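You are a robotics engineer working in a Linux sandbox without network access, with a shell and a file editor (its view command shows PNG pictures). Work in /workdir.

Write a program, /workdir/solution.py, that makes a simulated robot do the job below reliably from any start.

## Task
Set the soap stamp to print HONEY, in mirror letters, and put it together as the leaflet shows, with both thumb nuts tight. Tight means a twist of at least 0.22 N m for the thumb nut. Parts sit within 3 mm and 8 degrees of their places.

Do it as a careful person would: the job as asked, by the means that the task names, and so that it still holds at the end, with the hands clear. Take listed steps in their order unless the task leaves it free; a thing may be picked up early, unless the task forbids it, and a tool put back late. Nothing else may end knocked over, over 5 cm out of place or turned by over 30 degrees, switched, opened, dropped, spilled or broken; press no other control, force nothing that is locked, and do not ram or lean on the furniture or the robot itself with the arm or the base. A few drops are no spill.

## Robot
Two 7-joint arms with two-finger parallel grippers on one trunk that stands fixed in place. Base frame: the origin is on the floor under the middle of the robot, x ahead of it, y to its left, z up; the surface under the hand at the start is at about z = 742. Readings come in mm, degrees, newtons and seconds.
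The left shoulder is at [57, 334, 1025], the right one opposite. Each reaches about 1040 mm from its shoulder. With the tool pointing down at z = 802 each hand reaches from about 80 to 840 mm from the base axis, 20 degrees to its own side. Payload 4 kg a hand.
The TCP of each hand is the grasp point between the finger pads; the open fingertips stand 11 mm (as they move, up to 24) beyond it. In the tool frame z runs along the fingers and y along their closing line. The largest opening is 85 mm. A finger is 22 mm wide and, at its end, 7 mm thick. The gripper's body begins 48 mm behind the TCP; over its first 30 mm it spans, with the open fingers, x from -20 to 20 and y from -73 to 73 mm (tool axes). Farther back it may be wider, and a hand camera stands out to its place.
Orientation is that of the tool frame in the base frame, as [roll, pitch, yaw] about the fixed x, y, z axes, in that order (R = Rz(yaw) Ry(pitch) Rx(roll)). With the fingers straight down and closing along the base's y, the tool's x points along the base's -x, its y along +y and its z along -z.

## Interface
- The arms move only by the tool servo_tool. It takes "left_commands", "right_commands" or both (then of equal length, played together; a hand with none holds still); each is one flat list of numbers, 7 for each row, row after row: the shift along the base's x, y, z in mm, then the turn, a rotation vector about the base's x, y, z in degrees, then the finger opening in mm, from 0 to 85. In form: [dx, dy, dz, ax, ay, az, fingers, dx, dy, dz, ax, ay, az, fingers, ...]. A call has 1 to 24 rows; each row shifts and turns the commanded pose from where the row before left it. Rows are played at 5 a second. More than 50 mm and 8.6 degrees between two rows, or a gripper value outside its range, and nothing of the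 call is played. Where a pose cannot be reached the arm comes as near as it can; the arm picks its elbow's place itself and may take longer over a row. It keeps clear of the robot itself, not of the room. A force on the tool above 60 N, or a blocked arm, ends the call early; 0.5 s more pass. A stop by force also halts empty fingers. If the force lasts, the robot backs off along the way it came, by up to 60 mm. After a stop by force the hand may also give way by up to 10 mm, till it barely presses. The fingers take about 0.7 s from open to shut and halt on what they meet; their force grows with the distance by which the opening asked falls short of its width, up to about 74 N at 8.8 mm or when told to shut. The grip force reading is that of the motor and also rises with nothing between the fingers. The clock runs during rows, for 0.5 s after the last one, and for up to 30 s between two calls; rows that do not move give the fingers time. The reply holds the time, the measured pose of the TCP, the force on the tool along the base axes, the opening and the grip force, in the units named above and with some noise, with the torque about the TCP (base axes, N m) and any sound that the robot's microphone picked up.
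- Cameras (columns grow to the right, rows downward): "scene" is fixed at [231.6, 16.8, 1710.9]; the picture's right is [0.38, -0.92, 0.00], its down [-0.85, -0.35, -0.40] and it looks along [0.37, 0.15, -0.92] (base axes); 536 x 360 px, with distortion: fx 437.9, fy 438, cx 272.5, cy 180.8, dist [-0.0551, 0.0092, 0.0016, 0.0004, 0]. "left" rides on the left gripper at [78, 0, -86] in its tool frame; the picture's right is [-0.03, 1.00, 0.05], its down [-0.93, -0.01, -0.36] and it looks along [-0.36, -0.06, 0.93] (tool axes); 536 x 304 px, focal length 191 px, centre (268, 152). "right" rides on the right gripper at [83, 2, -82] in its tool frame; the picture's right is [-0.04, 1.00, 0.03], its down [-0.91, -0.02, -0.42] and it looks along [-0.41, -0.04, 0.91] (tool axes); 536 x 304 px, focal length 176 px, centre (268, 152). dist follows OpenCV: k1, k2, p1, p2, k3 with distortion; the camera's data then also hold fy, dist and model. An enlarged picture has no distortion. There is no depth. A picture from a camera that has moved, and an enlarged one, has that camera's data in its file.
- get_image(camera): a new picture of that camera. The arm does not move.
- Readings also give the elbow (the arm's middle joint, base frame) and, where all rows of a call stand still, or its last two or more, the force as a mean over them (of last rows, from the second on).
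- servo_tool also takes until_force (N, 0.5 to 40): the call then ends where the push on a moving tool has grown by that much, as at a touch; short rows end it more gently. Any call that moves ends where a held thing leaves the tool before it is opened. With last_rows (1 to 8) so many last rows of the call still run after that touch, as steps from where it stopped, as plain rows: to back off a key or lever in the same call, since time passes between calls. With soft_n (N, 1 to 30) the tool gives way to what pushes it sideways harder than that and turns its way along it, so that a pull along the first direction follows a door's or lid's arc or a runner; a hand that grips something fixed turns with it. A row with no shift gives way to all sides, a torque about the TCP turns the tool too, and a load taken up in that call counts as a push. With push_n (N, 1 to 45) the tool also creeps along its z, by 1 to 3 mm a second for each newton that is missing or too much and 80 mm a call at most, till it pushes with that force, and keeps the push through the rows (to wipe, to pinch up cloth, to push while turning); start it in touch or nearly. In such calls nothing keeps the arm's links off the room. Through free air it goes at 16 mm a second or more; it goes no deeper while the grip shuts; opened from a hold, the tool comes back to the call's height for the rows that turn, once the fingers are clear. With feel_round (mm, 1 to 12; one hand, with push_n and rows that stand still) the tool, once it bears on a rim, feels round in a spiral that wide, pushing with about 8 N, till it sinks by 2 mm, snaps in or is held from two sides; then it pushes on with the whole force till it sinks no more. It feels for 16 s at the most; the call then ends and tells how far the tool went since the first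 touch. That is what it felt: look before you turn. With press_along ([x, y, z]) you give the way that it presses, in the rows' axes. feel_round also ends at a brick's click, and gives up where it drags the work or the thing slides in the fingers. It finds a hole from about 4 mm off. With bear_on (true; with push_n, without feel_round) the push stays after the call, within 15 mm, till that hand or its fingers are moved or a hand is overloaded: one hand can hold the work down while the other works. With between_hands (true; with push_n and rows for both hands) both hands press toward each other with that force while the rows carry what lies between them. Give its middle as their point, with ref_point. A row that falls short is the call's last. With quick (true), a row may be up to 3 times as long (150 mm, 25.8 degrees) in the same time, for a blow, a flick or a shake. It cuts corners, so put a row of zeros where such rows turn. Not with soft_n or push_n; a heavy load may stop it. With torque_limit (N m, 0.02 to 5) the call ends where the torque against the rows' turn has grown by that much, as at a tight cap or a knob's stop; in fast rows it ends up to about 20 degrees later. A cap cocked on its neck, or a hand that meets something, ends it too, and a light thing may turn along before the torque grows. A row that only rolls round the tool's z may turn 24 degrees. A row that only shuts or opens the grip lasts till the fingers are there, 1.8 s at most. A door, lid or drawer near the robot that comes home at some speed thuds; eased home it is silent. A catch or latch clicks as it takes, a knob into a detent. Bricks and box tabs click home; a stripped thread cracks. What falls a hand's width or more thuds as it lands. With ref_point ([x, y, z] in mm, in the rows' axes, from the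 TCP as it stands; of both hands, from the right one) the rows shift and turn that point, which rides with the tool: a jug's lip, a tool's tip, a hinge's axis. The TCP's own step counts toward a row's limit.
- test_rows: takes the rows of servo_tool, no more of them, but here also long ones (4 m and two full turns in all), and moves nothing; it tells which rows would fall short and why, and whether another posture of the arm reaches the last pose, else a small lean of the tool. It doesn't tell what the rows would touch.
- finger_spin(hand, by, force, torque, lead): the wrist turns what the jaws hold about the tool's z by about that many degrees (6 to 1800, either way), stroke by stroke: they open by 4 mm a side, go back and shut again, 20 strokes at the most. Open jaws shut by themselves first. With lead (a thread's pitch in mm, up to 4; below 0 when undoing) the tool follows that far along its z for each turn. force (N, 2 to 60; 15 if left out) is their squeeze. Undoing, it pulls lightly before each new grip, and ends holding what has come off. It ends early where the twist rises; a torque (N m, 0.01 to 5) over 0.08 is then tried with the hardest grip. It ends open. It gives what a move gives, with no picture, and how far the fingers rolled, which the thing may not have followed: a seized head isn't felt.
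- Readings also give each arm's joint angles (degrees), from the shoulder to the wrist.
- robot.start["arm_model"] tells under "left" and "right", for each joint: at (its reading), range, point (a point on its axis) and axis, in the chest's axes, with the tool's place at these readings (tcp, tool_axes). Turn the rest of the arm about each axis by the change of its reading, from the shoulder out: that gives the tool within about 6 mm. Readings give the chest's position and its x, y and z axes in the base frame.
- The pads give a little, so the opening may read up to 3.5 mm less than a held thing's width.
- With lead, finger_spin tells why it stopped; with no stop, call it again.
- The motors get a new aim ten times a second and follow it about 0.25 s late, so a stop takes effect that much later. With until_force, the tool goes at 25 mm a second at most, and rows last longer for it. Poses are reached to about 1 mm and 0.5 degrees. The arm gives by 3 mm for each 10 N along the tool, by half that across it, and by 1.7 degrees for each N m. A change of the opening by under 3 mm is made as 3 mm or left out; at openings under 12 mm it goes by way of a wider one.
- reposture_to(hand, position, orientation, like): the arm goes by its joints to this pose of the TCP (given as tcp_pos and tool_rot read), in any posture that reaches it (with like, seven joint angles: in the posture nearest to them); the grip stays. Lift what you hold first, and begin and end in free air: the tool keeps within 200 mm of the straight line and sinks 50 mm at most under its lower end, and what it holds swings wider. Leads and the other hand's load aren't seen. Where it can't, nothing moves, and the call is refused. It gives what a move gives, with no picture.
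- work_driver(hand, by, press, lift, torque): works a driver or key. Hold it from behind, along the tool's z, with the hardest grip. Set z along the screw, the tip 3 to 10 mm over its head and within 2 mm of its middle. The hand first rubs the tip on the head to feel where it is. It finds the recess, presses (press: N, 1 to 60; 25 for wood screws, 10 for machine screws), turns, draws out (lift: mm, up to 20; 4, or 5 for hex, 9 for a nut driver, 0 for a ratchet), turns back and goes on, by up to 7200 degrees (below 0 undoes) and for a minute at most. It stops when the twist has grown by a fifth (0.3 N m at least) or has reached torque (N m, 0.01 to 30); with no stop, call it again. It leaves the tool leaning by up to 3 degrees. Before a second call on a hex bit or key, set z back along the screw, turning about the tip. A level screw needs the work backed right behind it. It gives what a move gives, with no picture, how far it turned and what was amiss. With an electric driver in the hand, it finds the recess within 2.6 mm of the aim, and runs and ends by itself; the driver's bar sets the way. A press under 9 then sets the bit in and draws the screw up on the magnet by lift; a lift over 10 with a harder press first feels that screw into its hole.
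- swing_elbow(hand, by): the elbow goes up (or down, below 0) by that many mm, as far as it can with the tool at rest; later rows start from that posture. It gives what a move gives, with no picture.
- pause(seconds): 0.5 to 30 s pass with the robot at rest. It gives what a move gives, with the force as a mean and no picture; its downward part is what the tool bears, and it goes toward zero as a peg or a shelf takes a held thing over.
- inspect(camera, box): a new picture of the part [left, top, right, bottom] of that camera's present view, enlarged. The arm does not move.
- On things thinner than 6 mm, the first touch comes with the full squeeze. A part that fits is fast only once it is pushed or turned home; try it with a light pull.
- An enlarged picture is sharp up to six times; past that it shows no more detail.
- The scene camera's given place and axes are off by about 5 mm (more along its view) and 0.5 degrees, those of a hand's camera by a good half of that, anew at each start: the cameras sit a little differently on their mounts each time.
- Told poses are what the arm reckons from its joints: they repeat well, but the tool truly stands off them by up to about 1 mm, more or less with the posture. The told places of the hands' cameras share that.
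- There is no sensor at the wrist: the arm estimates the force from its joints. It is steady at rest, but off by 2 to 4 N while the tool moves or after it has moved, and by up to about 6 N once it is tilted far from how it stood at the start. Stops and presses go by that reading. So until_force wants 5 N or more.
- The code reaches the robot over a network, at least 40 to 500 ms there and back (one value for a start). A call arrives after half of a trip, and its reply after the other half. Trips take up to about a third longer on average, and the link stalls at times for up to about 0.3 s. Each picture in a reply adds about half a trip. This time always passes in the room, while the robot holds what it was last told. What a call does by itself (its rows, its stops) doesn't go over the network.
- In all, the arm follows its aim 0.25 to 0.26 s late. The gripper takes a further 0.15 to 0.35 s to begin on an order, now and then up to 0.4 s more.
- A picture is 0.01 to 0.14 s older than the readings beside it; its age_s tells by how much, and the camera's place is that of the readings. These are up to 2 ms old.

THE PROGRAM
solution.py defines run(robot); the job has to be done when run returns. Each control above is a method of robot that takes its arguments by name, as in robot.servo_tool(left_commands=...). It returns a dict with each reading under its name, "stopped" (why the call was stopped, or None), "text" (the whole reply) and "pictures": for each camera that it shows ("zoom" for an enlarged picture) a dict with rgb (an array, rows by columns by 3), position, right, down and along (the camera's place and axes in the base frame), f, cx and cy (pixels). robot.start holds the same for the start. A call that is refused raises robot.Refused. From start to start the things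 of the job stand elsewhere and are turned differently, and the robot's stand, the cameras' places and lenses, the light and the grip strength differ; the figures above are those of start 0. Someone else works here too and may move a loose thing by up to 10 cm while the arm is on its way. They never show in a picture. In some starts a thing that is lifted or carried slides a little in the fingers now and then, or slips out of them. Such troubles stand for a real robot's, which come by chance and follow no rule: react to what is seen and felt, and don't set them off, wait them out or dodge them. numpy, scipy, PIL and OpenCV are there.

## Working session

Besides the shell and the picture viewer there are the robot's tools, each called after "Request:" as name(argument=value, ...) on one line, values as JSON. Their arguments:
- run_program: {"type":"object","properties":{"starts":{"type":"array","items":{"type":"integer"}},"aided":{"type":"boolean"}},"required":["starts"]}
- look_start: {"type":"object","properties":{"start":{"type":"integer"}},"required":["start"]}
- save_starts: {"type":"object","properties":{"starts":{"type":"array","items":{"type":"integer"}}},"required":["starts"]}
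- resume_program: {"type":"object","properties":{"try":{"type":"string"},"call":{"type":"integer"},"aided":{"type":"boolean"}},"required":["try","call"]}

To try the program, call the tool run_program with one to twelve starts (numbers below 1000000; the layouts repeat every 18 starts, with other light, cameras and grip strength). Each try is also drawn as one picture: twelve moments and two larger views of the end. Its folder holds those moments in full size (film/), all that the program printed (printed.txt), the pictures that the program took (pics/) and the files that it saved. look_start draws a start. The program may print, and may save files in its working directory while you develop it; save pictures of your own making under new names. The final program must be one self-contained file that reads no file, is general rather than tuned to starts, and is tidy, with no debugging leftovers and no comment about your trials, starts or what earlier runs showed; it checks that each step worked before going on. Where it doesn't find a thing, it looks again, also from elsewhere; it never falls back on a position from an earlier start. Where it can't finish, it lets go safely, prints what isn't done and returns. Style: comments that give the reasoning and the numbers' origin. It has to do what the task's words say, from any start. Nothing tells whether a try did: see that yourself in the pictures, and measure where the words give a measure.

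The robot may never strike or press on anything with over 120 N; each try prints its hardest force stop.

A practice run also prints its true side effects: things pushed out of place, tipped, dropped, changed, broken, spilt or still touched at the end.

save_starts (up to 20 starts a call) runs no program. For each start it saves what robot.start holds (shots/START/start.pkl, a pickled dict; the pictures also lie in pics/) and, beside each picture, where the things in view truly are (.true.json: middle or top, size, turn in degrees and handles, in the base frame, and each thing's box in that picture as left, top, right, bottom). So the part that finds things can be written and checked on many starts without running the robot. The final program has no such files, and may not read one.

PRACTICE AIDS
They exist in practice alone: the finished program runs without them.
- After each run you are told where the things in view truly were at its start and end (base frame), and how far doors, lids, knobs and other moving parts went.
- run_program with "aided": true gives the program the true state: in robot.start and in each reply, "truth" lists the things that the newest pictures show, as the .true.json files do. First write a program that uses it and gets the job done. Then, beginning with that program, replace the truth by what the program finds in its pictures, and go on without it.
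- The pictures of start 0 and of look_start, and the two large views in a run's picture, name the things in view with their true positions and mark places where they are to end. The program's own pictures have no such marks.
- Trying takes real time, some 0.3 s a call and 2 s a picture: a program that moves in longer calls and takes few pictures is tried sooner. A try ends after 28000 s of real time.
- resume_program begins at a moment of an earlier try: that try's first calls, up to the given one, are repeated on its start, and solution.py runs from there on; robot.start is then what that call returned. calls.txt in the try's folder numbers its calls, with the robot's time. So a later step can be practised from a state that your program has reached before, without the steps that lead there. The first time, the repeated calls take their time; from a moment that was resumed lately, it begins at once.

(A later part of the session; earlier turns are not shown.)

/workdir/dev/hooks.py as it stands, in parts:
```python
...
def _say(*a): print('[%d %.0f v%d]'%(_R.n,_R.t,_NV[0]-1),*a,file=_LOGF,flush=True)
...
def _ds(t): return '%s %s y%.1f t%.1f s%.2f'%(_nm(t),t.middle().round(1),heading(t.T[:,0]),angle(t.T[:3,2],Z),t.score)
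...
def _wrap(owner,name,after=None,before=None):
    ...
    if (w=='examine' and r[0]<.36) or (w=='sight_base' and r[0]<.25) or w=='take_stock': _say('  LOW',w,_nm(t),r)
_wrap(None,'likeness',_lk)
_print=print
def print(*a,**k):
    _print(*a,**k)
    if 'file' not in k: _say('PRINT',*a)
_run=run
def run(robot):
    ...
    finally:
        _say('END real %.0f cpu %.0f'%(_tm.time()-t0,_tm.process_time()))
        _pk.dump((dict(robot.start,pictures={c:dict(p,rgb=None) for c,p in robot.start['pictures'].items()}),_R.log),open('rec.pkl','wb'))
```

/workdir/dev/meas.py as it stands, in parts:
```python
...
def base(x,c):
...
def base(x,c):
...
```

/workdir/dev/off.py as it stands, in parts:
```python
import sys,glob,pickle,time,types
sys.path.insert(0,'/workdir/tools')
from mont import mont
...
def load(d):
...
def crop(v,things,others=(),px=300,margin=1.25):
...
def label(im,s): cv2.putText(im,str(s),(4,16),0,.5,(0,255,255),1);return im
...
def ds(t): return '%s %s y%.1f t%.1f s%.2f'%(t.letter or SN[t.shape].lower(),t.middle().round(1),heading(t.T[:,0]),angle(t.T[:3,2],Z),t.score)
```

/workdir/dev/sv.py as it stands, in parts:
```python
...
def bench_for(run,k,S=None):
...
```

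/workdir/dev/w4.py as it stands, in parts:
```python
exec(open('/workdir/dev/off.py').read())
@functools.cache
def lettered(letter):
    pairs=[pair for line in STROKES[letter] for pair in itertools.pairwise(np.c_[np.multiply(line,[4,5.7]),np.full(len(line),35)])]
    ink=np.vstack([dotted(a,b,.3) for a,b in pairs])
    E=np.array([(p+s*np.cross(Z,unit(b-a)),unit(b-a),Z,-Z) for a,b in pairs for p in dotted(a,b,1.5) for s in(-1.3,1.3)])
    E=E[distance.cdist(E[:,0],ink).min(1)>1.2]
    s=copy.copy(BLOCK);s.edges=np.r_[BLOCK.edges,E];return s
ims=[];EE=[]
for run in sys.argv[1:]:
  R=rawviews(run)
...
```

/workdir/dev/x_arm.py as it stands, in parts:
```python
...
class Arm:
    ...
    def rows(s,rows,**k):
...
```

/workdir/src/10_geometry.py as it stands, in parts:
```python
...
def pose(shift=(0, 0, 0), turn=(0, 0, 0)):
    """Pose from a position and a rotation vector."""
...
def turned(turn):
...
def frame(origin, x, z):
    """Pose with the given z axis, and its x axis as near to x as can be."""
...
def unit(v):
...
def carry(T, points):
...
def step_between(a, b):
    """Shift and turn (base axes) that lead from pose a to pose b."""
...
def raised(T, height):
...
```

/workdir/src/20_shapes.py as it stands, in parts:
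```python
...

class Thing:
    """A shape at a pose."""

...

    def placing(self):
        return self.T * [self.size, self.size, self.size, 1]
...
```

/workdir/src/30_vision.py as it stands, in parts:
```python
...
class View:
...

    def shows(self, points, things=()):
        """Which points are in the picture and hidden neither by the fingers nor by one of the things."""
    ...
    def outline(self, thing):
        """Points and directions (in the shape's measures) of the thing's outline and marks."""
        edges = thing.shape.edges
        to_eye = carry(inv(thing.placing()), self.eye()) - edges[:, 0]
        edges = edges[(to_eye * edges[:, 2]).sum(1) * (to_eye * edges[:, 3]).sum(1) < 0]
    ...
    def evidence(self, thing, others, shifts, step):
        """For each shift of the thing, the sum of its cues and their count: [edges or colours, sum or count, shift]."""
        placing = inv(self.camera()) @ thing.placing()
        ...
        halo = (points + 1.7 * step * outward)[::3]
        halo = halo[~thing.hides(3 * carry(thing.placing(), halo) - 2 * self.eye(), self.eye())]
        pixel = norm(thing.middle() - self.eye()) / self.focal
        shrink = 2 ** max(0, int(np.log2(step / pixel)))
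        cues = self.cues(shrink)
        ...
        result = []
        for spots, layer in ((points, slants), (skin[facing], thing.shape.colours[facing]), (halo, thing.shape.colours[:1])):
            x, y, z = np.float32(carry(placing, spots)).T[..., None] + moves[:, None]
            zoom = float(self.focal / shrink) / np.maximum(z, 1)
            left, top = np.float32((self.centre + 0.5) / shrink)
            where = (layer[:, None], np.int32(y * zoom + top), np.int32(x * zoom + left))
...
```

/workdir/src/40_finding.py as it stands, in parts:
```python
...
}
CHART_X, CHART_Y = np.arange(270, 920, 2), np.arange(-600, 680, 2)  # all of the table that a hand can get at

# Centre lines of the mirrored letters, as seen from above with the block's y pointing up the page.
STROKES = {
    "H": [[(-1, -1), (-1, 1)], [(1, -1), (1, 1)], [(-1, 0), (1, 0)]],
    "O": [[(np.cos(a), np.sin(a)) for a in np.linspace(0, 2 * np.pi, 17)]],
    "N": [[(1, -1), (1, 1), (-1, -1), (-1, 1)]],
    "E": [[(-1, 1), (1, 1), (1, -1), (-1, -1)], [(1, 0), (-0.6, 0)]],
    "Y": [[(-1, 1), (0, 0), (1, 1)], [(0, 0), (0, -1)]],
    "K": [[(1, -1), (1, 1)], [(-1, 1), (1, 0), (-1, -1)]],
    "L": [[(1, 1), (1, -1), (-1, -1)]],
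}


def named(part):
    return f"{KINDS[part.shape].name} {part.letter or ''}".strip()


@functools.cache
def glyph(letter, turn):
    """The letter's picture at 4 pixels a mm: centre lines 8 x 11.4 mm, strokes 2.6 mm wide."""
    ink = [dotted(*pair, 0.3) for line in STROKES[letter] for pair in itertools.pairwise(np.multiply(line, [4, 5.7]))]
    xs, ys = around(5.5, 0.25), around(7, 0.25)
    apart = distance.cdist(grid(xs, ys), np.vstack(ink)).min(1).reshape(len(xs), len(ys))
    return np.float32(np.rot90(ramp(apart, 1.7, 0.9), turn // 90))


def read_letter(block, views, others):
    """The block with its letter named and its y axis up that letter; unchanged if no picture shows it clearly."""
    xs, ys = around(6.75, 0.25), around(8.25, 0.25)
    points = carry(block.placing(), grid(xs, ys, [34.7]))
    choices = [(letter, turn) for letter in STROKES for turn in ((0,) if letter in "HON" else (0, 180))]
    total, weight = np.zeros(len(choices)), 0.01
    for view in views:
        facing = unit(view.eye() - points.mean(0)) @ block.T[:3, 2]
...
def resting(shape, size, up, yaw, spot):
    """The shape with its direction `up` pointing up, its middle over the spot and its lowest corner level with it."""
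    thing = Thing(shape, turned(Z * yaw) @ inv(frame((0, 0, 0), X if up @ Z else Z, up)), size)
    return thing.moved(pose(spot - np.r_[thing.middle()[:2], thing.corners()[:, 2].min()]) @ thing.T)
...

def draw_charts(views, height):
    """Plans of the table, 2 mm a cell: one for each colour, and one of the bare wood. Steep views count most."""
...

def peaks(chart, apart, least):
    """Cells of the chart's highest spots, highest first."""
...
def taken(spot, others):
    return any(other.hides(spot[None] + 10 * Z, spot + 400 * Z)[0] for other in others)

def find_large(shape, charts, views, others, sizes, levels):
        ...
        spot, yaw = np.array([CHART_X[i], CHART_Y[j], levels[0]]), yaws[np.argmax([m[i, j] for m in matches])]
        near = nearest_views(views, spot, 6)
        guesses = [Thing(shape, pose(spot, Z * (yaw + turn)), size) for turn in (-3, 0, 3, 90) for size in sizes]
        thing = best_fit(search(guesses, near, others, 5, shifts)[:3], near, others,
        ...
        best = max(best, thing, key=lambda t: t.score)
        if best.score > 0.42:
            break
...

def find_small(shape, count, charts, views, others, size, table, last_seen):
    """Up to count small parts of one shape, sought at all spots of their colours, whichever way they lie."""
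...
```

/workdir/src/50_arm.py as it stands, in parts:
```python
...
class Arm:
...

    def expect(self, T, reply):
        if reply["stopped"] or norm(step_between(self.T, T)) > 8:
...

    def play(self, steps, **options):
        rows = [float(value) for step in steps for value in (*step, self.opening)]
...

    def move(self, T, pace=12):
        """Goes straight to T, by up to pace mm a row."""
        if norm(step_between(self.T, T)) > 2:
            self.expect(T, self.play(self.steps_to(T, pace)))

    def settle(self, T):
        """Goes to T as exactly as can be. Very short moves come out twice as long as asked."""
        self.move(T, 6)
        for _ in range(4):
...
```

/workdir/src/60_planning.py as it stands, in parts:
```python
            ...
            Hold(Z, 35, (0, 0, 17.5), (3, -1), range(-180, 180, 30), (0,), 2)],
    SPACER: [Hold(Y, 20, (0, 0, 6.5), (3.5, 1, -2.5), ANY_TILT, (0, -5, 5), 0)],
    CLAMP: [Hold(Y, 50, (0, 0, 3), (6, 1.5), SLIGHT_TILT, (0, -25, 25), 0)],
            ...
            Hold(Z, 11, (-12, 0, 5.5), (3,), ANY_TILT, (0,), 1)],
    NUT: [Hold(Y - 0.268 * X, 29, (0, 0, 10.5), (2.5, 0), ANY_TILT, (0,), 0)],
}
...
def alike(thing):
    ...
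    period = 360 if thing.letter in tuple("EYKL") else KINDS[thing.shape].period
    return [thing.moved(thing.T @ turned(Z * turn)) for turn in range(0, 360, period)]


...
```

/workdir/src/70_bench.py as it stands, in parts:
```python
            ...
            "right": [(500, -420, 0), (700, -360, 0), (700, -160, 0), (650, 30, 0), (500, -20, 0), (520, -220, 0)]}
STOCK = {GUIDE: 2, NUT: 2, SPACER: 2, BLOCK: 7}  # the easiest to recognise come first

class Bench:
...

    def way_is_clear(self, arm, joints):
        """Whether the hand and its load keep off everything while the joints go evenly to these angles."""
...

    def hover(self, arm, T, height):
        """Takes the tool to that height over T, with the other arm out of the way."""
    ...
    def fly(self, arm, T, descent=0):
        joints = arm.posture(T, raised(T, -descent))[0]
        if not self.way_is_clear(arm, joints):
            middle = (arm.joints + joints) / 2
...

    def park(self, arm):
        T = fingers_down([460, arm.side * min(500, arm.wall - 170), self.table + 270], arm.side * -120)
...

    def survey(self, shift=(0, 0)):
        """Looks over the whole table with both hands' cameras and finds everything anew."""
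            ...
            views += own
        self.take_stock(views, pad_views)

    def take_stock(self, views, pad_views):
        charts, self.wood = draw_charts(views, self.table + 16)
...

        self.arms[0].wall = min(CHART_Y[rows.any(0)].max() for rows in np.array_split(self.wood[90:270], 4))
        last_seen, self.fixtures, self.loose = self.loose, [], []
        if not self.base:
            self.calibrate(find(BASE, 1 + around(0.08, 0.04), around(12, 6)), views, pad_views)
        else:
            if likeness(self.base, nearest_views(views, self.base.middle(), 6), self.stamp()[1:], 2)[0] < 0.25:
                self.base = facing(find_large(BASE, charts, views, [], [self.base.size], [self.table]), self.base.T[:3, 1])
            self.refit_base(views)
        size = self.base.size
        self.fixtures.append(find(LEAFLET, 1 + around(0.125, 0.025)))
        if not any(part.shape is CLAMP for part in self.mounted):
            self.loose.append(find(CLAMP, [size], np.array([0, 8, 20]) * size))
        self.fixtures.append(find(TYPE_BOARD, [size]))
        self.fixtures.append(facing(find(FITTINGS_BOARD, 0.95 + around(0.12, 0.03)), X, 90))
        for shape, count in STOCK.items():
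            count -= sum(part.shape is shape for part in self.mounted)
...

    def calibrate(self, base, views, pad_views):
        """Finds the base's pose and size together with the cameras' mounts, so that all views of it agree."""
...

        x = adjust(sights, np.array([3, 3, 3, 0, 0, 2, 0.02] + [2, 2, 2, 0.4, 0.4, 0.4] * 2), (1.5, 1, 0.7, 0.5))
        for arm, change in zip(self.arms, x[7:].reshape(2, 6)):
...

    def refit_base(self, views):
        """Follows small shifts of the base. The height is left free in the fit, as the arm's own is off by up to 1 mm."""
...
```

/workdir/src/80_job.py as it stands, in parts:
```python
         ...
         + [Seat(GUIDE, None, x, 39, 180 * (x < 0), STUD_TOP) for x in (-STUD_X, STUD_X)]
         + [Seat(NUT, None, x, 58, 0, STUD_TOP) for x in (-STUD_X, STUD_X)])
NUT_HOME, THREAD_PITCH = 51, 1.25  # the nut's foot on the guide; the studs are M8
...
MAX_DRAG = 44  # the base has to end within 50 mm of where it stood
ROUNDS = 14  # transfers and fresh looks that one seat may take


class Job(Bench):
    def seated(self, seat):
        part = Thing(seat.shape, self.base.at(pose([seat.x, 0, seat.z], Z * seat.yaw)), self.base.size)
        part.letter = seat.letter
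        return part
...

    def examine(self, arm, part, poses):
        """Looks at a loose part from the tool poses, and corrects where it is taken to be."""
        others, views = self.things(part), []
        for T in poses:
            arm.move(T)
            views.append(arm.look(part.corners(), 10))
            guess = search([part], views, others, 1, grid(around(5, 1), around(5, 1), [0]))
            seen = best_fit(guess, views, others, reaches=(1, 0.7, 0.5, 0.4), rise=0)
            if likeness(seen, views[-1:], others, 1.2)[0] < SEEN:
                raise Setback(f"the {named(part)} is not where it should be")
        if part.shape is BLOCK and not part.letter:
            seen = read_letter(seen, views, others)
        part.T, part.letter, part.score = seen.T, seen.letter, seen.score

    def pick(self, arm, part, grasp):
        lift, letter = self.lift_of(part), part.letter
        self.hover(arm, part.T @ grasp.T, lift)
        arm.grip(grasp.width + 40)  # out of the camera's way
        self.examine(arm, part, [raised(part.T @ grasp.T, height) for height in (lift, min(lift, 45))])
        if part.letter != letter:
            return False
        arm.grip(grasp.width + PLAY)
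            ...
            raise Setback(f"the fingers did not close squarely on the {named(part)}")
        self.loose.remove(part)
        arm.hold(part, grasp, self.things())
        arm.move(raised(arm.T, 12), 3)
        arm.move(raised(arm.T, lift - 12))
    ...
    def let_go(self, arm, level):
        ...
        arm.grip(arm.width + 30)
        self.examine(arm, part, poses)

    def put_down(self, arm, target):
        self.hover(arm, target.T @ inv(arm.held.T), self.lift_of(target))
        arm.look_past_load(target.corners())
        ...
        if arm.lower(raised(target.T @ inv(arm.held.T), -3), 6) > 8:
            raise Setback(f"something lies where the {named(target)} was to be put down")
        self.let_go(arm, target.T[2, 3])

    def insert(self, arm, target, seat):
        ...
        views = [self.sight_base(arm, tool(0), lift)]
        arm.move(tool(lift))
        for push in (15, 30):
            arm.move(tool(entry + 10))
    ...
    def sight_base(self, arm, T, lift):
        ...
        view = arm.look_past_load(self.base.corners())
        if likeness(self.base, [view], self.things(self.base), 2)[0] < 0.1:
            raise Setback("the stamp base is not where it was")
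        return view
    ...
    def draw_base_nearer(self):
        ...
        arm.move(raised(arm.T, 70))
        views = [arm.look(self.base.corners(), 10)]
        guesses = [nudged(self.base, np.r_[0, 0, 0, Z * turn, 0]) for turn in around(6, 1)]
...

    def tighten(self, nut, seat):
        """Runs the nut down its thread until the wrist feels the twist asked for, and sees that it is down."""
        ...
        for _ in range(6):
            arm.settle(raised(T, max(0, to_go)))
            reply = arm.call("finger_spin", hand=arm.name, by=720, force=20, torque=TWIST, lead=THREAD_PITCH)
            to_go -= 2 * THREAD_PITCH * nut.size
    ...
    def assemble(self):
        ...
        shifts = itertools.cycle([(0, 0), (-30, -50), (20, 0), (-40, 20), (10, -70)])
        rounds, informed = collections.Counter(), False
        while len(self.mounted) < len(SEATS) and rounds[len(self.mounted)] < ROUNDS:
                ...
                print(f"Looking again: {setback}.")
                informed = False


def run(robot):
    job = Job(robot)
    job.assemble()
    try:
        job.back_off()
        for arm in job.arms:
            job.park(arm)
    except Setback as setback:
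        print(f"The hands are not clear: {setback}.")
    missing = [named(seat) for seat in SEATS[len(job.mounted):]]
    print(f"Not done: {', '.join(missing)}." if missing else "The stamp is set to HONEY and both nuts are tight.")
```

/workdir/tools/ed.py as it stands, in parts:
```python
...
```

View /workdir/pics/w4.png

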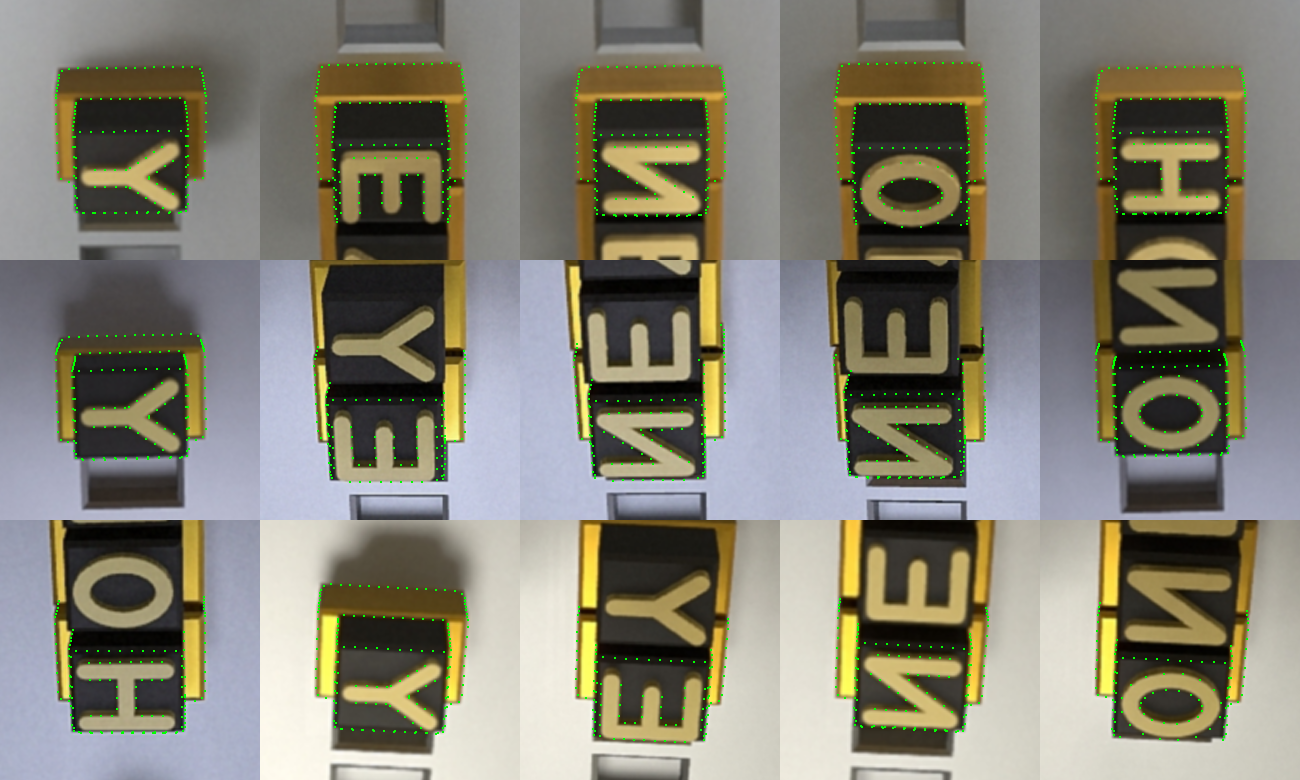

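```bash
cd /workdir && cp -r src /tmp/src_014 && python - <<'E'
import sys;sys.path.insert(0,'/workdir/tools')
from ed import *
# ---- letters become part of the block's outline
between('40','# Centre lines of the mirrored letters','def named','\n')
between('40','@functools.cache\ndef glyph','def read_letter','''@functools.cache
def glyph(letter, turn):
    """The letter's picture at 4 pixels a mm."""
    xs, ys = around(5.5, 0.25), around(7, 0.25)
    apart = from_strokes(letter, grid(xs, ys)).reshape(len(xs), len(ys))
    return np.float32(np.rot90(ramp(apart, 1.7, 0.9), turn // 90))


''')
sub('20','class Thing:','''# Centre lines of the mirrored letters, as seen from above with the block's y pointing up the page.
# On the block they span 8 x 11.4 mm, and the strokes are 2.6 mm wide.
STROKES = {
    "H": [[(-1, -1), (-1, 1)], [(1, -1), (1, 1)], [(-1, 0), (1, 0)]],
    "O": [[(np.cos(a), np.sin(a)) for a in np.linspace(0, 2 * np.pi, 17)]],
    "N": [[(1, -1), (1, 1), (-1, -1), (-1, 1)]],
    "E": [[(-1, 1), (1, 1), (1, -1), (-1, -1)], [(1, 0), (-0.6, 0)]],
    "Y": [[(-1, 1), (0, 0), (1, 1)], [(0, 0), (0, -1)]],
    "K": [[(1, -1), (1, 1)], [(-1, 1), (1, 0), (-1, -1)]],
    "L": [[(1, 1), (1, -1), (-1, -1)]],
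}


def strokes(letter):
    return [pair for line in STROKES[letter]
            for pair in itertools.pairwise(np.array([(4 * x, 5.7 * y, 35) for x, y in line]))]


def from_strokes(letter, points):
    """How far each point is from the letter's centre lines."""
    ink = np.vstack([dotted(a, b, 0.3) for a, b in strokes(letter)])
    return distance.cdist(points[:, :2], ink[:, :2]).min(1)


@functools.cache
def lettered_edges(letter):
    sides = np.array([(p + side * np.cross(Z, unit(b - a)), unit(b - a), Z, -Z)
                      for a, b in strokes(letter) for p in dotted(a, b, 1.5) for side in (-1.3, 1.3)])
    return np.r_[BLOCK.edges, sides[from_strokes(letter, sides[:, 0]) > 1.2]]


class Thing:''')
sub('20','''    def placing(self):''','''    def edges(self):
        return lettered_edges(self.letter) if self.letter else self.shape.edges

    def placing(self):''')
sub('30','edges = thing.shape.edges\n','edges = thing.edges()\n')
sub('30','''        halo = halo[~thing.hides(3 * carry(thing.placing(), halo) - 2 * self.eye(), self.eye())]
''','''        akin = [other for other in [thing, *others] if other.shape.colours[0] == thing.shape.colours[0]]
        halo = halo[self.beside(carry(thing.placing(), halo), akin)]
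''')
sub('30','''    def shows(self, points, things=()):''','''    def beside(self, points, things):
        """Which points have none of the things before or behind them."""
        return self.unhidden(3 * points - 2 * self.eye(), things)

    def shows(self, points, things=()):''')
sub('30','shrink = 2 ** max(0, int(np.log2(step / pixel)))','shrink = 2 ** max(1, int(np.log2(step / pixel)))')
sub('30','''(halo, thing.shape.colours[:1])):
''','''(halo, thing.shape.colours[:1])):
            stride = 1 + len(spots) // 100 * (len(shifts) > 300)  # a wide search makes do with fewer points
            spots, layer = spots[::stride], layer[::stride]
''')
sub('30','''"""For each shift of the thing, the sum of its cues and their count: [edges or colours, sum or count, shift]."""''',
'''"""For each shift of the thing, the sums and counts of three cues: its edges, its colours on it, and round it."""''')

# ---- charts leave out what is known; staged search
between('40','def draw_charts','def peaks','''def draw_charts(views, height, known=()):
    """Plans of the table at that height, 2 mm a cell: one for each colour, less the known parts, and one of bare wood."""
    points = grid(CHART_X, CHART_Y, [height])
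    total, weight = np.zeros((GREY + 1, len(points))), np.full(len(points), 0.02)
    for view in views:
        shown = view.shows(points)
        column, row = np.int32(view.project(points[shown]) / 2).T
        steep = unit(view.eye() - points[shown])[:, 2] ** 8  # steep views count most
        colours = view.cues(2)[:GREY + 1, row, column] % UNSEEN * view.beside(points[shown], known)
        total[:, shown] += steep * colours / 100
        weight[shown] += steep
    charts = (total / weight).reshape(GREY + 1, len(CHART_X), -1)
    wood = (charts.sum(0) < 0.45) & (weight.reshape(len(CHART_X), -1) > 0.06)
    patches = ndimage.label(ndimage.binary_opening(wood, iterations=2))[0]
    top = np.argwhere(patches == 1 + np.bincount(patches.ravel())[1:].argmax())
    top = cv2.fillConvexPoly(np.zeros(wood.shape), cv2.convexHull(np.int32(top[:, ::-1])), 1)
    return charts * top, wood * top


''')
sub('40','''        near = nearest_views(views, spot, 6)
        guesses = [Thing''','''        if taken(spot, [other for other in others if other.shape.colours[0] == shape.colours[0]]):
            continue
        near = nearest_views(views, spot, 6)
        guesses = [Thing''')
sub('40','return any(other.hides(spot[None] + 10 * Z, spot + 400 * Z)[0] for other in others)','return any(other.hides(spot[None], spot + 400 * Z)[0] for other in others)')
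between('40','def find_small',None,'''def spots_of(shape, charts, others, height):
    """Where the charts show a patch of the shape's colours that is not a picture on the leaflet."""
    chart = ndimage.gaussian_filter(charts[np.unique(shape.colours)].sum(0), shape.radius / 8)
    spots = [np.array([CHART_X[i], CHART_Y[j], height]) for i, j in peaks(chart, 8 + 0.7 * shape.radius, 0.35)]
    return [spot for spot in spots if not taken(spot, [other for other in others if other.shape is LEAFLET])]


def postures(shape, size, ups, spot):
    return [resting(shape, size, up, yaw, spot) for up in ups
            for yaw in range(0, 360 if up[:2].any() else KINDS[shape].period, 15)]


def identify(guesses, views, others):
    """The best fit of the guesses. A letter that reads clearly bears a block out, however deep it stands in a slot."""
    near = nearest_views(views, guesses[0].middle(), 4)
    part = levelled(best_fit(guesses, near, others, tilt=5))
    read = read_letter(part, views, others) if part.shape is BLOCK else part
    read.score += 0.15 * (read is not part)
    return read


def match_lying(shape, size, spot, views, others):
    """The best match for a part that lies flat about that spot of the table, or on a board there."""
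    step, reach = 1 + shape.radius / 25, 4 + 0.4 * shape.radius
    levels = [0, 8, 16] if any(other.gap(spot + 10 * Z) < 20 for other in others) else [0, 8]
    shifts = grid(around(reach, step), around(reach, step), np.multiply(levels, size))
    guesses = postures(shape, size, KINDS[shape].ups, spot)
    return identify(search(guesses, nearest_views(views, spot, 3), [], step, shifts)[:4], views, others)


def match_leaning(shape, size, spot, views, others):
    """The best match for a part that has its middle about the spot and is turned any way at all."""
    step, reach = 1.5 + shape.radius / 20, 4 + 0.3 * shape.radius
    ups = [up for up in grid(*[around(2, 1)] * 3) if abs(up).max() == 2 and heading(up) % 360 < KINDS[shape].period]
    guesses = [guess.moved(pose(spot - guess.middle()) @ guess.T) for guess in postures(shape, size, ups, spot)]
    near = nearest_views(views, spot, 3)
    guesses = search(guesses, near, [], step, grid(around(reach, step), around(reach, step), around(10, step)))
    for turn, count in ((8, 12), (4, 4)):
        step *= 0.75
        guesses = [nudged(guess, np.r_[0, 0, 0, change, 0]) for guess in guesses[:count]
                   for change in grid(*[around(turn, turn)] * 3)]
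        guesses = search(guesses, near, others, step, grid(*[around(2 * step, step)] * 3))
    return identify(guesses[:4], views, others)


def find_parts(wanted, needed, expected, views, fixed, size, table):
    """The loose parts; wanted counts them by shape.

    They are sought where they are expected, then lying flat anywhere, and
    those of the shape that is needed next also leaning on something.
    """
    def missing(shape):
        return wanted[shape] > sum(part.shape is shape for part in found)

    def known():
        return [thing for thing in fixed + found if thing.shape.radius < 50]

    def accept(least):
        for part in sorted(matches, key=lambda t: -t.score):
            rivals = [] if part.shape is CLAMP else known()
            if part.score > least and missing(part.shape) and all(other.gap(part.middle()) > 3 for other in rivals):
                found.append(part)

    found, matches = [], [identify([part], views, fixed) for part in expected]
    accept(SURE)
    for shape in filter(missing, wanted):
        charts, others = draw_charts(views, table + 16, known())[0], fixed + found
        if shape is CLAMP:
            matches.append(find_large(CLAMP, charts, views, others, [size], table + np.array([0, 8, 20]) * size))
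        else:
            matches += [match_lying(shape, size, spot, views, others) for spot in spots_of(shape, charts, others, table)]
        accept(SURE)
    for height in table + np.array([16, 36, 56]):
        if missing(needed):
            for spot in spots_of(needed, draw_charts(views, height, known())[0], fixed, height)[:4]:
                if missing(needed):
                    matches.append(match_leaning(needed, size, spot, views, fixed + found))
                    accept(SURE)
    accept(0.15)
    return found


''')
sub('40','''CHART_X, CHART_Y =''','''SURE = 0.42  # true matches mostly have a likeness of 0.45 to 0.75, false ones under 0.3
CHART_X, CHART_Y =''')
sub('40','if best.score > 0.42:','if best.score > SURE:')
sub('40','X if up @ Z else Z, up)','X if abs(unit(up) @ Z) > 0.5 else Z, up)')

# ---- arm
between('50','    def move(self, T, pace=12):','    def settle','''    def move(self, T, pace=12):
        """Goes straight to T, by up to pace mm a row. After a push the first move falls short by what the arm gave."""
        for tolerance in (2, 5):
            if norm(step_between(self.T, T)) > tolerance and self.play(self.steps_to(T, pace))["stopped"]:
                break
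        self.expect(T)

''')
between('50','    def expect(self, T, reply):','    def play','''    def expect(self, T):
        if norm(step_between(self.T, T)) > 8:
            raise Setback(f"the {self.name} hand did not get to where it was sent")

    def swing(self, T, joints):
        turn = Rotation.from_matrix(T[:3, :3]).as_euler("xyz", degrees=True)
        self.call("reposture_to", hand=self.name, position=T[:3, 3].tolist(), orientation=turn.tolist(),
                  like=joints.tolist())
        self.expect(T)

''')
E
cat > dev/m3.py <<'E'
exec(open('/workdir/dev/off.py').read())
for d in sorted(glob.glob('/workdir/runs/%s*'%sys.argv[1])):
    st,L=pickle.load(open(d+'/rec.pkl','rb'));A={h:Arm(types.SimpleNamespace(start=st),h) for h in('left','right')};prev=st;print(d)
    for n,name,k,r in L:
        if name=='reposture_to':
            h=k['hand']
            if prev[h+'_grasp_force']>3:
                a,b=np.array(prev[h+'_joint angles']),np.array(k['like']);P=np.array([A[h].forward(j)[:3,3] for j in np.linspace(a,b,20)])
                print('  ',n,h[0],'z %.0f..%.0f..%.0f'%(P[0,2],P[:,2].max(),P[-1,2]),'x %.0f %.0f..%.0f %.0f'%(P[0,0],P[:,0].min(),P[:,0].max(),P[-1,0]),'dt %.1f'%(r['t']-prev['t']),(b-a).round())
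        prev=r
E
python dev/m3.py 014_start1
```

```text
/workdir/runs/014_start1
   185 l z 880..884..882 x 782 447..782 447 dt 3.6 [ 11. -27. -13.  58.  -8. -32.  48.]
   519 l z 872..878..876 x 804 473..804 473 dt 3.3 [ 26. -23.  -7.  50.   2. -25.   5.]
   560 l z 871..1032..1032 x 763 408..763 408 dt 3.5 [-11. -35. -13.  23. -49.  27.   3.]
   561 l z 1030..1030..871 x 415 400..415 401 dt 3.1 [-11.  45. -14.   3. -27. -21.   3.]
/workdir/runs/014_start13
   189 l z 870..872..872 x 819 657..819 657 dt 4.6 [ 31.  -2.   1.   4.  16.   2. -70.]
   230 r z 863..864..864 x 666 466..666 466 dt 14.8 [ -9.  22. -25. -18.   7.  54. 234.]
   262 r z 882..884..884 x 453 453..643 643 dt 2.7 [-16.  12.   3. -25.   0.  11. -33.]
   300 r z 880..884..884 x 633 630..645 630 dt 7.4 [-21.  -9.  -3.  19.   3.   4. 123.]
   339 r z 880..884..884 x 632 628..632 628 dt 1.1 [-1. -1. -3.  1.  2. -0. -2.]
   691 l z 881..883..883 x 798 608..798 608 dt 3.0 [ 23.  -8.  -3.  18.  10.  -4. -38.]
   731 l z 863..1019..1019 x 807 361..807 361 dt 3.2 [ 23. -58.  -0.  65.  28.   3. -97.]
   892 r z 862..866..866 x 705 469..705 469 dt 13.7 [ -2.  15. -27.  -4.   9.  36. 218.]
   924 r z 880..883..883 x 450 450..598 598 dt 4.0 [-19.   7.   0. -14.   1.   8.  56.]
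   967 r z 861..866..864 x 557 557..708 708 dt 3.5 [ 20.  24.   5. -52.  -2.  27.   2.]
   1140 r z 860..863..863 x 587 557..588 557 dt 2.3 [22.  1. -1. -2.  1.  2. -3.]
   1204 r z 850..854..854 x 721 636..721 636 dt 4.5 [  9. -10.  -3.  23.   1. -12.  64.]
```

```bash
cd /workdir && python - <<'E'
import sys;sys.path.insert(0,'/workdir/tools')
from ed import *
# ---- bench
between('70','    def way_is_clear','    def hover','''    def room_on_way(self, arm, route):
        """The room (up to 10 mm) that the hand and its load keep while the joints go evenly through these angles."""
        things, room = self.things(), []
        for leg in itertools.pairwise([arm.joints, *route]):
            for T in map(arm.forward, np.linspace(*leg, 25)):
                load = carry(T @ arm.held.placing(), arm.held.shape.skin[:, 0]) if arm.held else T[None, :3, 3]
                room += [clearance(T, [arm.opening], things, self.table), *(thing.gap(load).min() for thing in things)]
        return min(room)

''')
between('70','''        if not self.way_is_clear''','    def park','''        if self.room_on_way(arm, [joints]) < 8:
            # Detours with the tool upright and drawn in, one low and one high.
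            middle = (arm.joints + joints) / 2
            detours = [[], *([np.r_[middle[0], bow, middle[2], 92, 0, 88 - bow, middle[6]]] for bow in (33, 15))]
            rooms = [self.room_on_way(arm, [*detour, joints]) - 2 * i for i, detour in enumerate(detours)]
            for stop in detours[np.argmax(rooms)]:
                arm.swing(arm.forward(stop), stop)
        arm.swing(T, joints)

''')
sub('70','STOCK = {GUIDE: 2, NUT: 2, SPACER: 2, BLOCK: 7}','STOCK = collections.Counter({CLAMP: 1, GUIDE: 2, NUT: 2, BLOCK: 7, SPACER: 2})')
between('70','''        self.arms[0].wall = min(''','    def calibrate','''        wall = min(CHART_Y[rows.any(0)].max() for rows in np.array_split(self.wood[90:270], 4))
        self.arms[0].wall = max(wall, self.arms[0].wall) if self.base else wall  # shade only makes it seem nearer
        expected, self.fixtures, self.loose = self.loose, [], []
        if self.base:
            elsewhere = find_large(BASE, charts, views, [], [self.base.size], [self.table])
            self.seek_base([self.base, facing(elsewhere, self.base.T[:3, 1])], views)
        else:
            self.calibrate(find(BASE, 1 + around(0.08, 0.04), around(12, 6)), views, pad_views)
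        self.fixtures.append(find(LEAFLET, 1 + around(0.125, 0.025)))
        self.fixtures.append(find(TYPE_BOARD, [self.base.size]))
        self.fixtures.append(facing(find(FITTINGS_BOARD, 0.95 + around(0.15, 0.03)), X, 90))
        wanted = STOCK - collections.Counter(part.shape for part in self.mounted)
        self.loose = find_parts(wanted, needed, expected, views, self.things(), self.base.size, self.table)

''')
sub('70','def survey(self, shift=(0, 0)):','def survey(self, shift, needed):')
sub('70','self.take_stock(views, pad_views)','self.take_stock(views, pad_views, needed)')
sub('70','def take_stock(self, views, pad_views):','def take_stock(self, views, pad_views, needed):')
sub('70','''        x = adjust(sights, np.array([3, 3, 3, 0, 0, 2, 0.02]''','''        if base.score < 0.25:
            raise Setback("the stamp base is nowhere to be seen")
        x = adjust(sights, np.array([3, 3, 3, 0, 0, 2, 0.02]''')
sub('70','''    def refit_base(self, views):''','''    def match_stamp(self, base, views):
        """How well the views bear out the base with all that is on it, and at what shift (of up to 8 mm) they do."""
        shifts = grid(around(8, 1), around(8, 1), [0])
        parts = [base] + [part.moved(base.T @ part.T) for part in self.mounted]
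        scores = likeness(Thing(BASE_DETAILS, base.T, base.size), views, parts[1:], 1.5, shifts)
        scores += sum(likeness(part, views, [p for p in parts if p is not part], 1.5, shifts) for part in parts)
        return scores.max(), shifts[scores.argmax()]

    def seek_base(self, guesses, views):
        """Finds the base anew, near one of the guesses."""
        guesses = [nudged(guess, np.r_[0, 0, 0, Z * turn, 0]) for guess in guesses for turn in around(6, 1)]
        scores, shifts = zip(*(self.match_stamp(g, nearest_views(views, g.middle(), 4)) for g in guesses))
        best = np.argmax(scores)
        self.base = guesses[best].moved(pose(shifts[best]) @ guesses[best].T)
        self.base.T[2, 3] = self.table
        self.refit_base(views)

    def refit_base(self, views):''')

# ---- planning
sub('60','''    SPACER: [Hold(Y, 20, (0, 0, 6.5), (3.5, 1, -2.5), ANY_TILT, (0, -5, 5), 0)],''','''    SPACER: [Hold(Y, 20, (0, 0, 6.5), (3.5, 1, -2.5), ANY_TILT, (0, -5, 5), 0),
             Hold(Z, 13, (0, 0, 6.5), (4, 0), range(-180, 180, 30), (0, -5, 5), 1)],''')
sub('60','NUT: [Hold(Y - 0.268 * X, 29, (0, 0, 10.5), (2.5, 0), ANY_TILT, (0,), 0)],','''NUT: [Hold(Y - 0.268 * X, 29, (0, 0, 10.5), (2.5, 0, -2.5), ANY_TILT, (0,), 0),
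          Hold(Z, 16, (0, 0, 8), (6,), range(-180, 180, 30), (0,), 1)],''')
sub('60','''    return [thing.moved(thing.T @ turned(Z * turn)) for turn in range(0, 360, period)]
''','''    ends = [thing.T] + [thing.at(pose(2 * SPACER.middle, X * 180))] * (thing.shape is SPACER)
    return [thing.moved(T @ turned(Z * turn)) for T in ends for turn in range(0, 360, period)]
''')

# ---- job
sub('80','Seat(NUT, None, x, 58, 0, STUD_TOP)','Seat(NUT, None, x, 59, 0, STUD_TOP)')
sub('80','ROUNDS = 14  # transfers and fresh looks that one seat may take','''PROUD = 3.2  # a part that is in feels up to 2 mm too high; the lowest rim, the clamp's rail, is 5 mm high
MAX_LIFTS, MAX_LOOKS = 80, 6  # lifts in all (12 would do), and looks over the table between two of them''')
sub('80','''class Job(Bench):
''','''class Job(Bench):
    lifts = looks = 0

''')
between('80','    def examine','    def pick','''    def examine(self, arm, part, poses):
        """Looks at a loose part from the tool poses, and corrects where it is taken to be."""
        others, views, seen = self.things(part), [], part
        for T in poses:
            arm.move(T)
            views.append(arm.look(part.corners(), 10))
            guess = search([seen], views, others, 1, grid(around(5, 1), around(5, 1), [0]))
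            seen = best_fit(guess, views, others, reaches=(1, 0.7, 0.5, 0.4), rise=0)
            if likeness(seen, views[-1:], others, 1.2)[0] < SEEN or norm(seen.middle() - part.middle()) > 4:
                raise Setback(f"the {named(part)} is not where it should be")
        if part.shape is BLOCK:
            seen = read_letter(seen, views, others)
        part.T, part.letter, part.score = seen.T, seen.letter, seen.score

''')
sub('80','lift, letter = self.lift_of(part), part.letter','lift, before = self.lift_of(part), copy.copy(part)')
sub('80','''        if part.letter != letter:
''','''        if part.letter != before.letter or angle(part.T[:3, 1], before.T[:3, 1]) > 90:
''')
sub('80','''    def pick(self, arm, part, grasp):
''','''    def pick(self, arm, part, grasp):
        """Lifts the part, unless its letter, seen from close by, calls for another plan."""
''')
sub('80','''        self.loose.remove(part)
        arm.hold(''','''        self.loose.remove(part)
        self.lifts, self.looks = self.lifts + 1, 0
        arm.hold(''')
sub('80','''        self.examine(arm, part, poses)

''','''        self.examine(arm, part, poses)
        return part

''')
sub('80','''> 8:
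            raise Setback(f"something lies''','''> 8:
            self.wood[np.hypot(CHART_X[:, None] - target.T[0, 3], CHART_Y - target.T[1, 3]) < 30] = 0
            raise Setback(f"something lies''')
between('80','''        for push in (15, 30):''','''        arm.move(tool(lift))
        self.put_aside''','''        for nudge in 1.5 * np.array([0 * X, 0 * X, Y, -Y, X, -X]):  # the chamfers catch a part from about that far
            arm.move(tool(entry + 10))
            views.append(arm.look_past_load(carry(self.base.placing(), BASE_DETAILS.corners)))
            self.refit_base(views)
            aside = pose(self.base.T[:3, :3] @ nudge)
            arm.settle(aside @ tool(entry + 4))
            # A stop on a chamfer passes once the part has slid down it, so the hand presses a second time.
            if any(arm.lower(aside @ tool(-4), 12) < 4 + PROUD for _ in range(2)):
                if not self.sits(self.let_go(arm, target.T[2, 3]), seat):
                    raise Setback(f"the {named(seat)} does not sit right")
                return
            arm.move(raised(arm.T, tool(entry + 10)[2, 3] - arm.T[2, 3]), 3)
            views = []
''')
sub('80','''        if likeness(self.base, [view], self.things(self.base), 2)[0] < 0.1:
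''','''        score, shift = self.match_stamp(self.base, [view])
        if score < 0.4 or norm(shift) > 2.5:  # where it is, the score is 0.65 or more
''')
between('80','''        views = [arm.look(self.base.corners(), 10)]''','    def tighten','''        self.seek_base([self.base], [arm.look(self.base.corners(), 10)])

''')
sub('80','''            arm.settle(raised(T, max(0, to_go)))
''','''            arm.settle(frame(T[:3, 3] + max(0, to_go) * Z, arm.T[:3, 0], -Z))
''')
between('80','''        rounds, informed =''','def run','''        informed = False
        while len(self.mounted) < len(SEATS) and self.lifts < MAX_LIFTS and (informed or self.looks < MAX_LOOKS):
            seat = SEATS[len(self.mounted)]
            try:
                if not informed:
                    self.looks += 1
                    self.back_off()
                    self.survey(next(shifts), seat.shape)
                self.advance(seat)
                informed = True
            except Setback as setback:
                print(f"Looking again: {setback}.")
                informed = False


''')
sub('/workdir/dev/hooks.py',"_wrap(None,'likeness',_lk)","""_wrap(None,'likeness',_lk)
_wrap(Bench,'match_stamp',lambda r,*a:_sys._getframe(2).f_code.co_name=='sight_base' and (r[0]<.7 or norm(r[1])>1.5) and _say('  STAMP %.2f'%r[0],r[1]))
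_wrap(Bench,'seek_base',lambda b,j,*a:_say('  SEEK d',step_between(b.T,j.base.T)[[0,1,5]].round(1)),lambda j,*a:j.base)
_wrap(None,'match_leaning',lambda r,s,z,p,*a:_say('  LEANING',p,_ds(r)))
_wrap(Bench,'room_on_way',lambda r,b,a,w:(r<8 or len(w)>1) and _say('  WAY',len(w),'%.1f'%r))
import resource as _rs""")
sub('/workdir/dev/hooks.py',"'END real %.0f cpu %.0f'%(_tm.time()-t0,_tm.process_time())","'END real %.0f cpu %.0f mem %.0f'%(_tm.time()-t0,_tm.process_time(),_rs.getrusage(0).ru_maxrss/1024)")
E
grep -n "spot\b" src/80_job.py | head -20; grep -n "level" src/80_job.py
```

```text
135:        spot = self.free_spot(part)
136:        self.put_down(arm, part.moved(pose(spot - np.r_[part.middle()[:2], part.bottom()]) @ part.T))
212:        spot = self.free_spot(part)
213:        goals = alike(self.seated(seat)) if fitting else set_aside(part, spot, [Z])
214:        transfer = plan_transfer(self.arms, part, goals, self.things(part), spot, seat.shape is NUT)
77:    def let_go(self, arm, level):
78:        """Opens the fingers, draws the hand up and sees that the part stays where it is, its origin at that level."""
79:        part, arm.held = levelled(arm.load()), None
80:        part.T[2, 3] = level
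```

```bash
cd /workdir && cat > dev/w5.py <<'E'
exec(open('/workdir/dev/sv.py').read())
import resource
_ml=match_leaning
def match_leaning(*a):
    t=time.time();r=_ml(*a);print('   leaning',a[2],ds(r),'%.0fs'%(time.time()-t));return r
for a in sys.argv[1:]:
    run,k=a.split(':');b,V=bench_for(run,int(k));t=time.time();b0=b.base
    b.arms[0].wall=0
    b.take_stock(V,[],SEATS[len(b.mounted)].shape)
    print(a,'%.0fs'%(time.time()-t),'mem %.0f'%(resource.getrusage(0).ru_maxrss/1024),'base d',step_between(b0.T,b.base.T)[[0,1,5]])
    for t in b.fixtures+b.loose: print('  ',ds(t))
    del V,b
E
(python dev/w5.py 014_start1:0 014_start1:1 014_start1:3 > /tmp/a.txt 2>&1 &) ; python dev/w5.py 014_start2:1 014_start0:0 014_start0:2 014_start13:3 2>&1 | cut -c1-150; sleep 20; cat /tmp/a.txt | cut -c1-150
```

```text
014_start2:1 19s mem 615 base d [0.04 0.07 0.13]
   leaflet [897.9  38.9 866.7] y2.4 t0.0 s0.29
   type_board [618.6 258.9 737.3] y80.0 t0.0 s0.47
   fittings_board [ 600.4 -212.   741.3] y-85.5 t0.0 s0.50
   guide [ 582.8 -153.2  749.5] y107.0 t0.0 s0.77
   nut [ 712.5 -207.5  743. ] y-174.3 t39.4 s0.70
   L [573.  248.1 755.4] y80.1 t0.0 s0.68
   guide [ 583.6 -277.6  749.1] y-132.6 t0.0 s0.67
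   nut [ 508.5 -126.1  747. ] y9.1 t0.0 s0.67
   K [579.4 285.3 755.9] y-99.5 t0.0 s0.61
   clamp [552.4   0.4 768.9] y17.0 t0.0 s0.54
014_start0:0 50s mem 626 base d [-0.  0.  0.]
   leaflet [836.3 165.5 864.2] y-11.5 t0.0 s0.31
   type_board [593.3 376.8 745.8] y79.7 t0.0 s0.45
   fittings_board [ 578.3 -130.   751. ] y-107.3 t0.0 s0.34
   clamp [ 643.7 -143.4  767.1] y70.1 t0.0 s0.47
   guide [ 556.  -158.9  760.6] y-13.9 t0.0 s0.70
   guide [583.9 -65.1 761. ] y-80.2 t0.0 s0.68
   nut [572.4  -0.7 750. ] y5.4 t0.0 s0.82
   nut [ 457.7 -153.8  754.1] y7.4 t44.3 s0.59
   Y [553.1 253.4 759.2] y101.5 t0.0 s0.65
   E [507.6 253.8 759.4] y67.9 t0.0 s0.63
   O [626.3 329.9 767.4] y80.0 t0.0 s0.55
   H [679.8 386.8 766.9] y153.2 t0.0 s0.54
   N [537.8 325.5 767.9] y79.8 t0.0 s0.54
   L [545.3 365.3 768.1] y80.8 t0.0 s0.52
   K [552.4 405.2 768.2] y-100.7 t0.0 s0.45
   spacer [635.4  10.6 749.1] y0.2 t0.0 s0.70
   spacer [528.5 -71.1 756.9] y0.3 t0.0 s0.69
014_start0:2 25s mem 626 base d [-2.75  0.11 -1.47]
   leaflet [836.4 165.2 864.2] y-11.4 t0.0 s0.31
   type_board [593.  376.9 745.6] y79.7 t0.0 s0.40
   fittings_board [ 578.2 -129.9  751.1] y-107.3 t0.0 s0.53
   K [552.4 405.4 767.7] y-100.6 t0.0 s0.58
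   L [545.1 365.3 767.8] y79.4 t0.0 s0.55
   nut [706.4  49.5 750. ] y17.4 t180.0 s0.58
014_start13:3 28s mem 626 base d [ 0.57 -0.1  -0.05]
   leaflet [962.8 -91.4 869.1] y-16.0 t0.0 s0.28
   type_board [695.7 139.6 747.4] y69.5 t0.0 s0.56
   fittings_board [ 649.5 -326.1  750.2] y-88.9 t0.0 s0.36
   guide [ 647.  -282.3  758.8] y-74.4 t0.0 s0.74
   L [645.2 136.4 765.5] y69.4 t0.0 s0.70
   nut [ 573.3 -229.2  756.4] y17.7 t0.0 s0.69
   K [659.5 174.4 765.5] y-110.7 t0.0 s0.67
   spacer [ 552.2 -283.2  755.4] y-1.1 t0.0 s0.64
   guide [ 629.9 -396.   759.1] y-67.4 t0.0 s0.60
   spacer [ 582.9 -348.8  755.5] y2.2 t0.0 s0.59
   nut [ 581.6 -419.5  756.1] y-3.5 t0.0 s0.55
   clamp [ 718.7 -330.8  765.7] y-76.9 t0.0 s0.46
   block [702.4 -46.8 746.9] y-37.5 t90.0 s0.63
014_start1:0 59s mem 618 base d [-0. -0. -0.]
   leaflet [897.9  36.1 874. ] y-3.2 t0.0 s0.29
   type_board [670.1 263.3 756.2] y79.1 t0.0 s0.48
   fittings_board [ 620.1 -248.7  757.9] y-99.6 t0.0 s0.21
   clamp [ 697.7 -241.7  774.4] y69.4 t0.0 s0.49
   guide [ 623.3 -185.4  767.6] y-58.2 t0.0 s0.70
   guide [ 619.1 -264.7  767.8] y-110.1 t0.0 s0.65
   nut [ 609.8 -318.7  765.1] y18.9 t0.0 s0.64
   nut [ 580.4 -125.8  764.9] y13.9 t0.0 s0.62
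   N [640.1 151.1 767.6] y171.8 t0.0 s0.72
   Y [783.9 238.7 766.8] y20.0 t0.0 s0.65
   block [547.  176.3 760.3] y-1.9 t90.0 s0.56
   block [808.7 273.4 760.2] y78.4 t90.0 s0.53
   K [627.3 292.9 777.1] y-101.3 t0.0 s0.51
   L [618.1 250.8 776.3] y79.0 t0.0 s0.48
   block [768.3 178.2 760. ] y-75.9 t90.0 s0.47
   spacer [ 661.6 -155.9  763.5] y0.0 t0.0 s0.61
   spacer [ 541.1 -242.4  764.2] y0.4 t0.0 s0.55
014_start1:1 32s mem 619 base d [ 0.08  0.02 -0.24]
   leaflet [901.8  29.9 873.3] y-3.5 t0.0 s0.29
   type_board [670.  262.2 756.4] y78.9 t0.0 s0.50
   fittings_board [ 617.4 -251.   757.5] y-99.6 t0.0 s0.23
   nut [ 610.  -318.8  764.7] y18.4 t0.0 s0.70
   nut [ 580.6 -126.3  765.1] y16.8 t0.0 s0.68
   guide [ 623.6 -185.5  767.3] y-58.1 t0.0 s0.68
   N [640.2 150.9 766.7] y171.3 t0.0 s0.63
   K [627.5 293.1 776.4] y-101.0 t0.0 s0.63
   L [618.2 250.9 776.1] y78.5 t0.0 s0.59
   clamp [ 698.  -241.7  774.7] y69.4 t0.0 s0.56
   block [808.8 273.5 761. ] y81.3 t90.0 s0.49
   spacer [ 661.4 -156.   763.7] y-2.0 t0.0 s0.49
   block [547.1 176.1 760.4] y-0.6 t90.0 s0.46
   spacer [ 541.4 -242.6  764.5] y-0.0 t0.0 s0.46
   block [768.4 177.9 759.6] y-76.1 t90.0 s0.44
   guide [ 619.6 -264.8  767.2] y-110.0 t0.0 s0.64
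   block [433.9  28.9 754.8] y-77.0 t90.0 s0.47
014_start1:3 34s mem 622 base d [ 0.05 -0.01  0.11]
   leaflet [903.9  21.3 880.4] y-3.2 t0.0 s0.26
   type_board [670.  263.4 756.1] y79.0 t0.0 s0.48
   fittings_board [ 617.1 -251.5  758.2] y-99.6 t0.0 s0.23
   guide [ 619.2 -264.8  767.8] y-110.3 t0.0 s0.74
   guide [ 623.6 -185.8  767.8] y-58.4 t0.0 s0.69
   E [476.  -51.7 759. ] y-150.1 t90.0 s0.64
   spacer [ 661.9 -156.   763.4] y-1.4 t0.0 s0.64
   N [640.1 150.6 768.5] y-8.0 t0.0 s0.63
   nut [ 609.8 -319.1  765. ] y19.3 t0.0 s0.63
   nut [ 580.7 -126.1  764.5] y15.2 t0.0 s0.61
   spacer [ 541.4 -242.7  764.1] y-0.5 t0.0 s0.60
   clamp [ 697.9 -241.9  774.8] y69.4 t0.0 s0.56
   K [627.2 293.  775.2] y-100.8 t0.0 s0.56
   L [618.2 250.9 776.1] y78.9 t0.0 s0.56
   block [434.3  28.5 755.8] y116.6 t90.0 s0.50
   block [523.8 244.9 760.8] y6.4 t90.0 s0.47
   block [374.3 -72.2 758.7] y-30.3 t90.0 s0.50
```

```bash
cd /workdir && cat > dev/w6.py <<'E'
exec(open('/workdir/dev/sv.py').read())
for s in range(0,38):
    try: tr=truth(s)
    except Exception as e: continue
    d={t['name']:t for t in tr}
    if 'fittings board' in d and 'stamp base' in d: print(s,d['stamp base']['size'][0]/200,d['fittings board']['size'],end=' | ')
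b,V=bench_for('014_start1',0);ch,_=draw_charts(V,b.table+16)
lf=find_large(LEAFLET,ch,V,[b.base],1+around(.125,.025),[b.table])
t=best_fit([Thing(FITTINGS_BOARD,pose([642,-243,b.table],Z*y),s) for s in(.95,1,1.05) for y in(-100,-10)],nearest_views(V,np.array([642,-243,750]),6),[],reaches=(6,4,3,2,1.5,1),size=.03);print(ds(t),t.size,lf.size)
ims=[crop(v,[t],[],500,1) for v in nearest_views(V,t.middle(),3)]+[crop(v,[lf],[],500,1) for v in nearest_views(V,lf.T[:3,3],6)[3:]]
cv2.imwrite('/workdir/pics/w6.png',np.vstack([np.hstack(ims[:3]),np.hstack(ims[3:])]))
E
python dev/w6.py
```

```text
1 1.07 [227.0, 238.0, 20.0] | 3 0.925 [200.0, 210.0, 19.0] | 4 0.955 [215.0, 226.0, 20.0] | 5 0.955 [201.0, 211.0, 19.0] | 7 1.04 [215.0, 225.0, 19.0] | 8 0.94 [212.0, 222.0, 21.0] | 9 1.05 [215.0, 225.0, 19.0] | 12 1.045 [213.0, 223.0, 19.0] | 15 0.97 [211.0, 221.0, 20.0] | 16 0.95 [219.0, 230.0, 21.0] | 17 1.045 [195.0, 205.0, 19.0] | 18 1.015 [195.0, 204.0, 20.0] | 20 0.94 [199.0, 209.0, 20.0] | 22 0.955 [215.0, 226.0, 20.0] | 26 0.94 [212.0, 222.0, 21.0] | 30 1.045 [213.0, 223.0, 19.0] | 31 1.02 [214.0, 224.0, 20.0] | 32 0.985 [201.0, 210.0, 21.0] | 33 0.97 [211.0, 221.0, 20.0] | 36 1.015 [195.0, 204.0, 20.0] | 37 1.07 [227.0, 238.0, 20.0] | fittings_board [ 641.6 -242.4  757.9] y-99.6 t0.0 s0.36 1.0139107639030651 0.9019734787338983
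```

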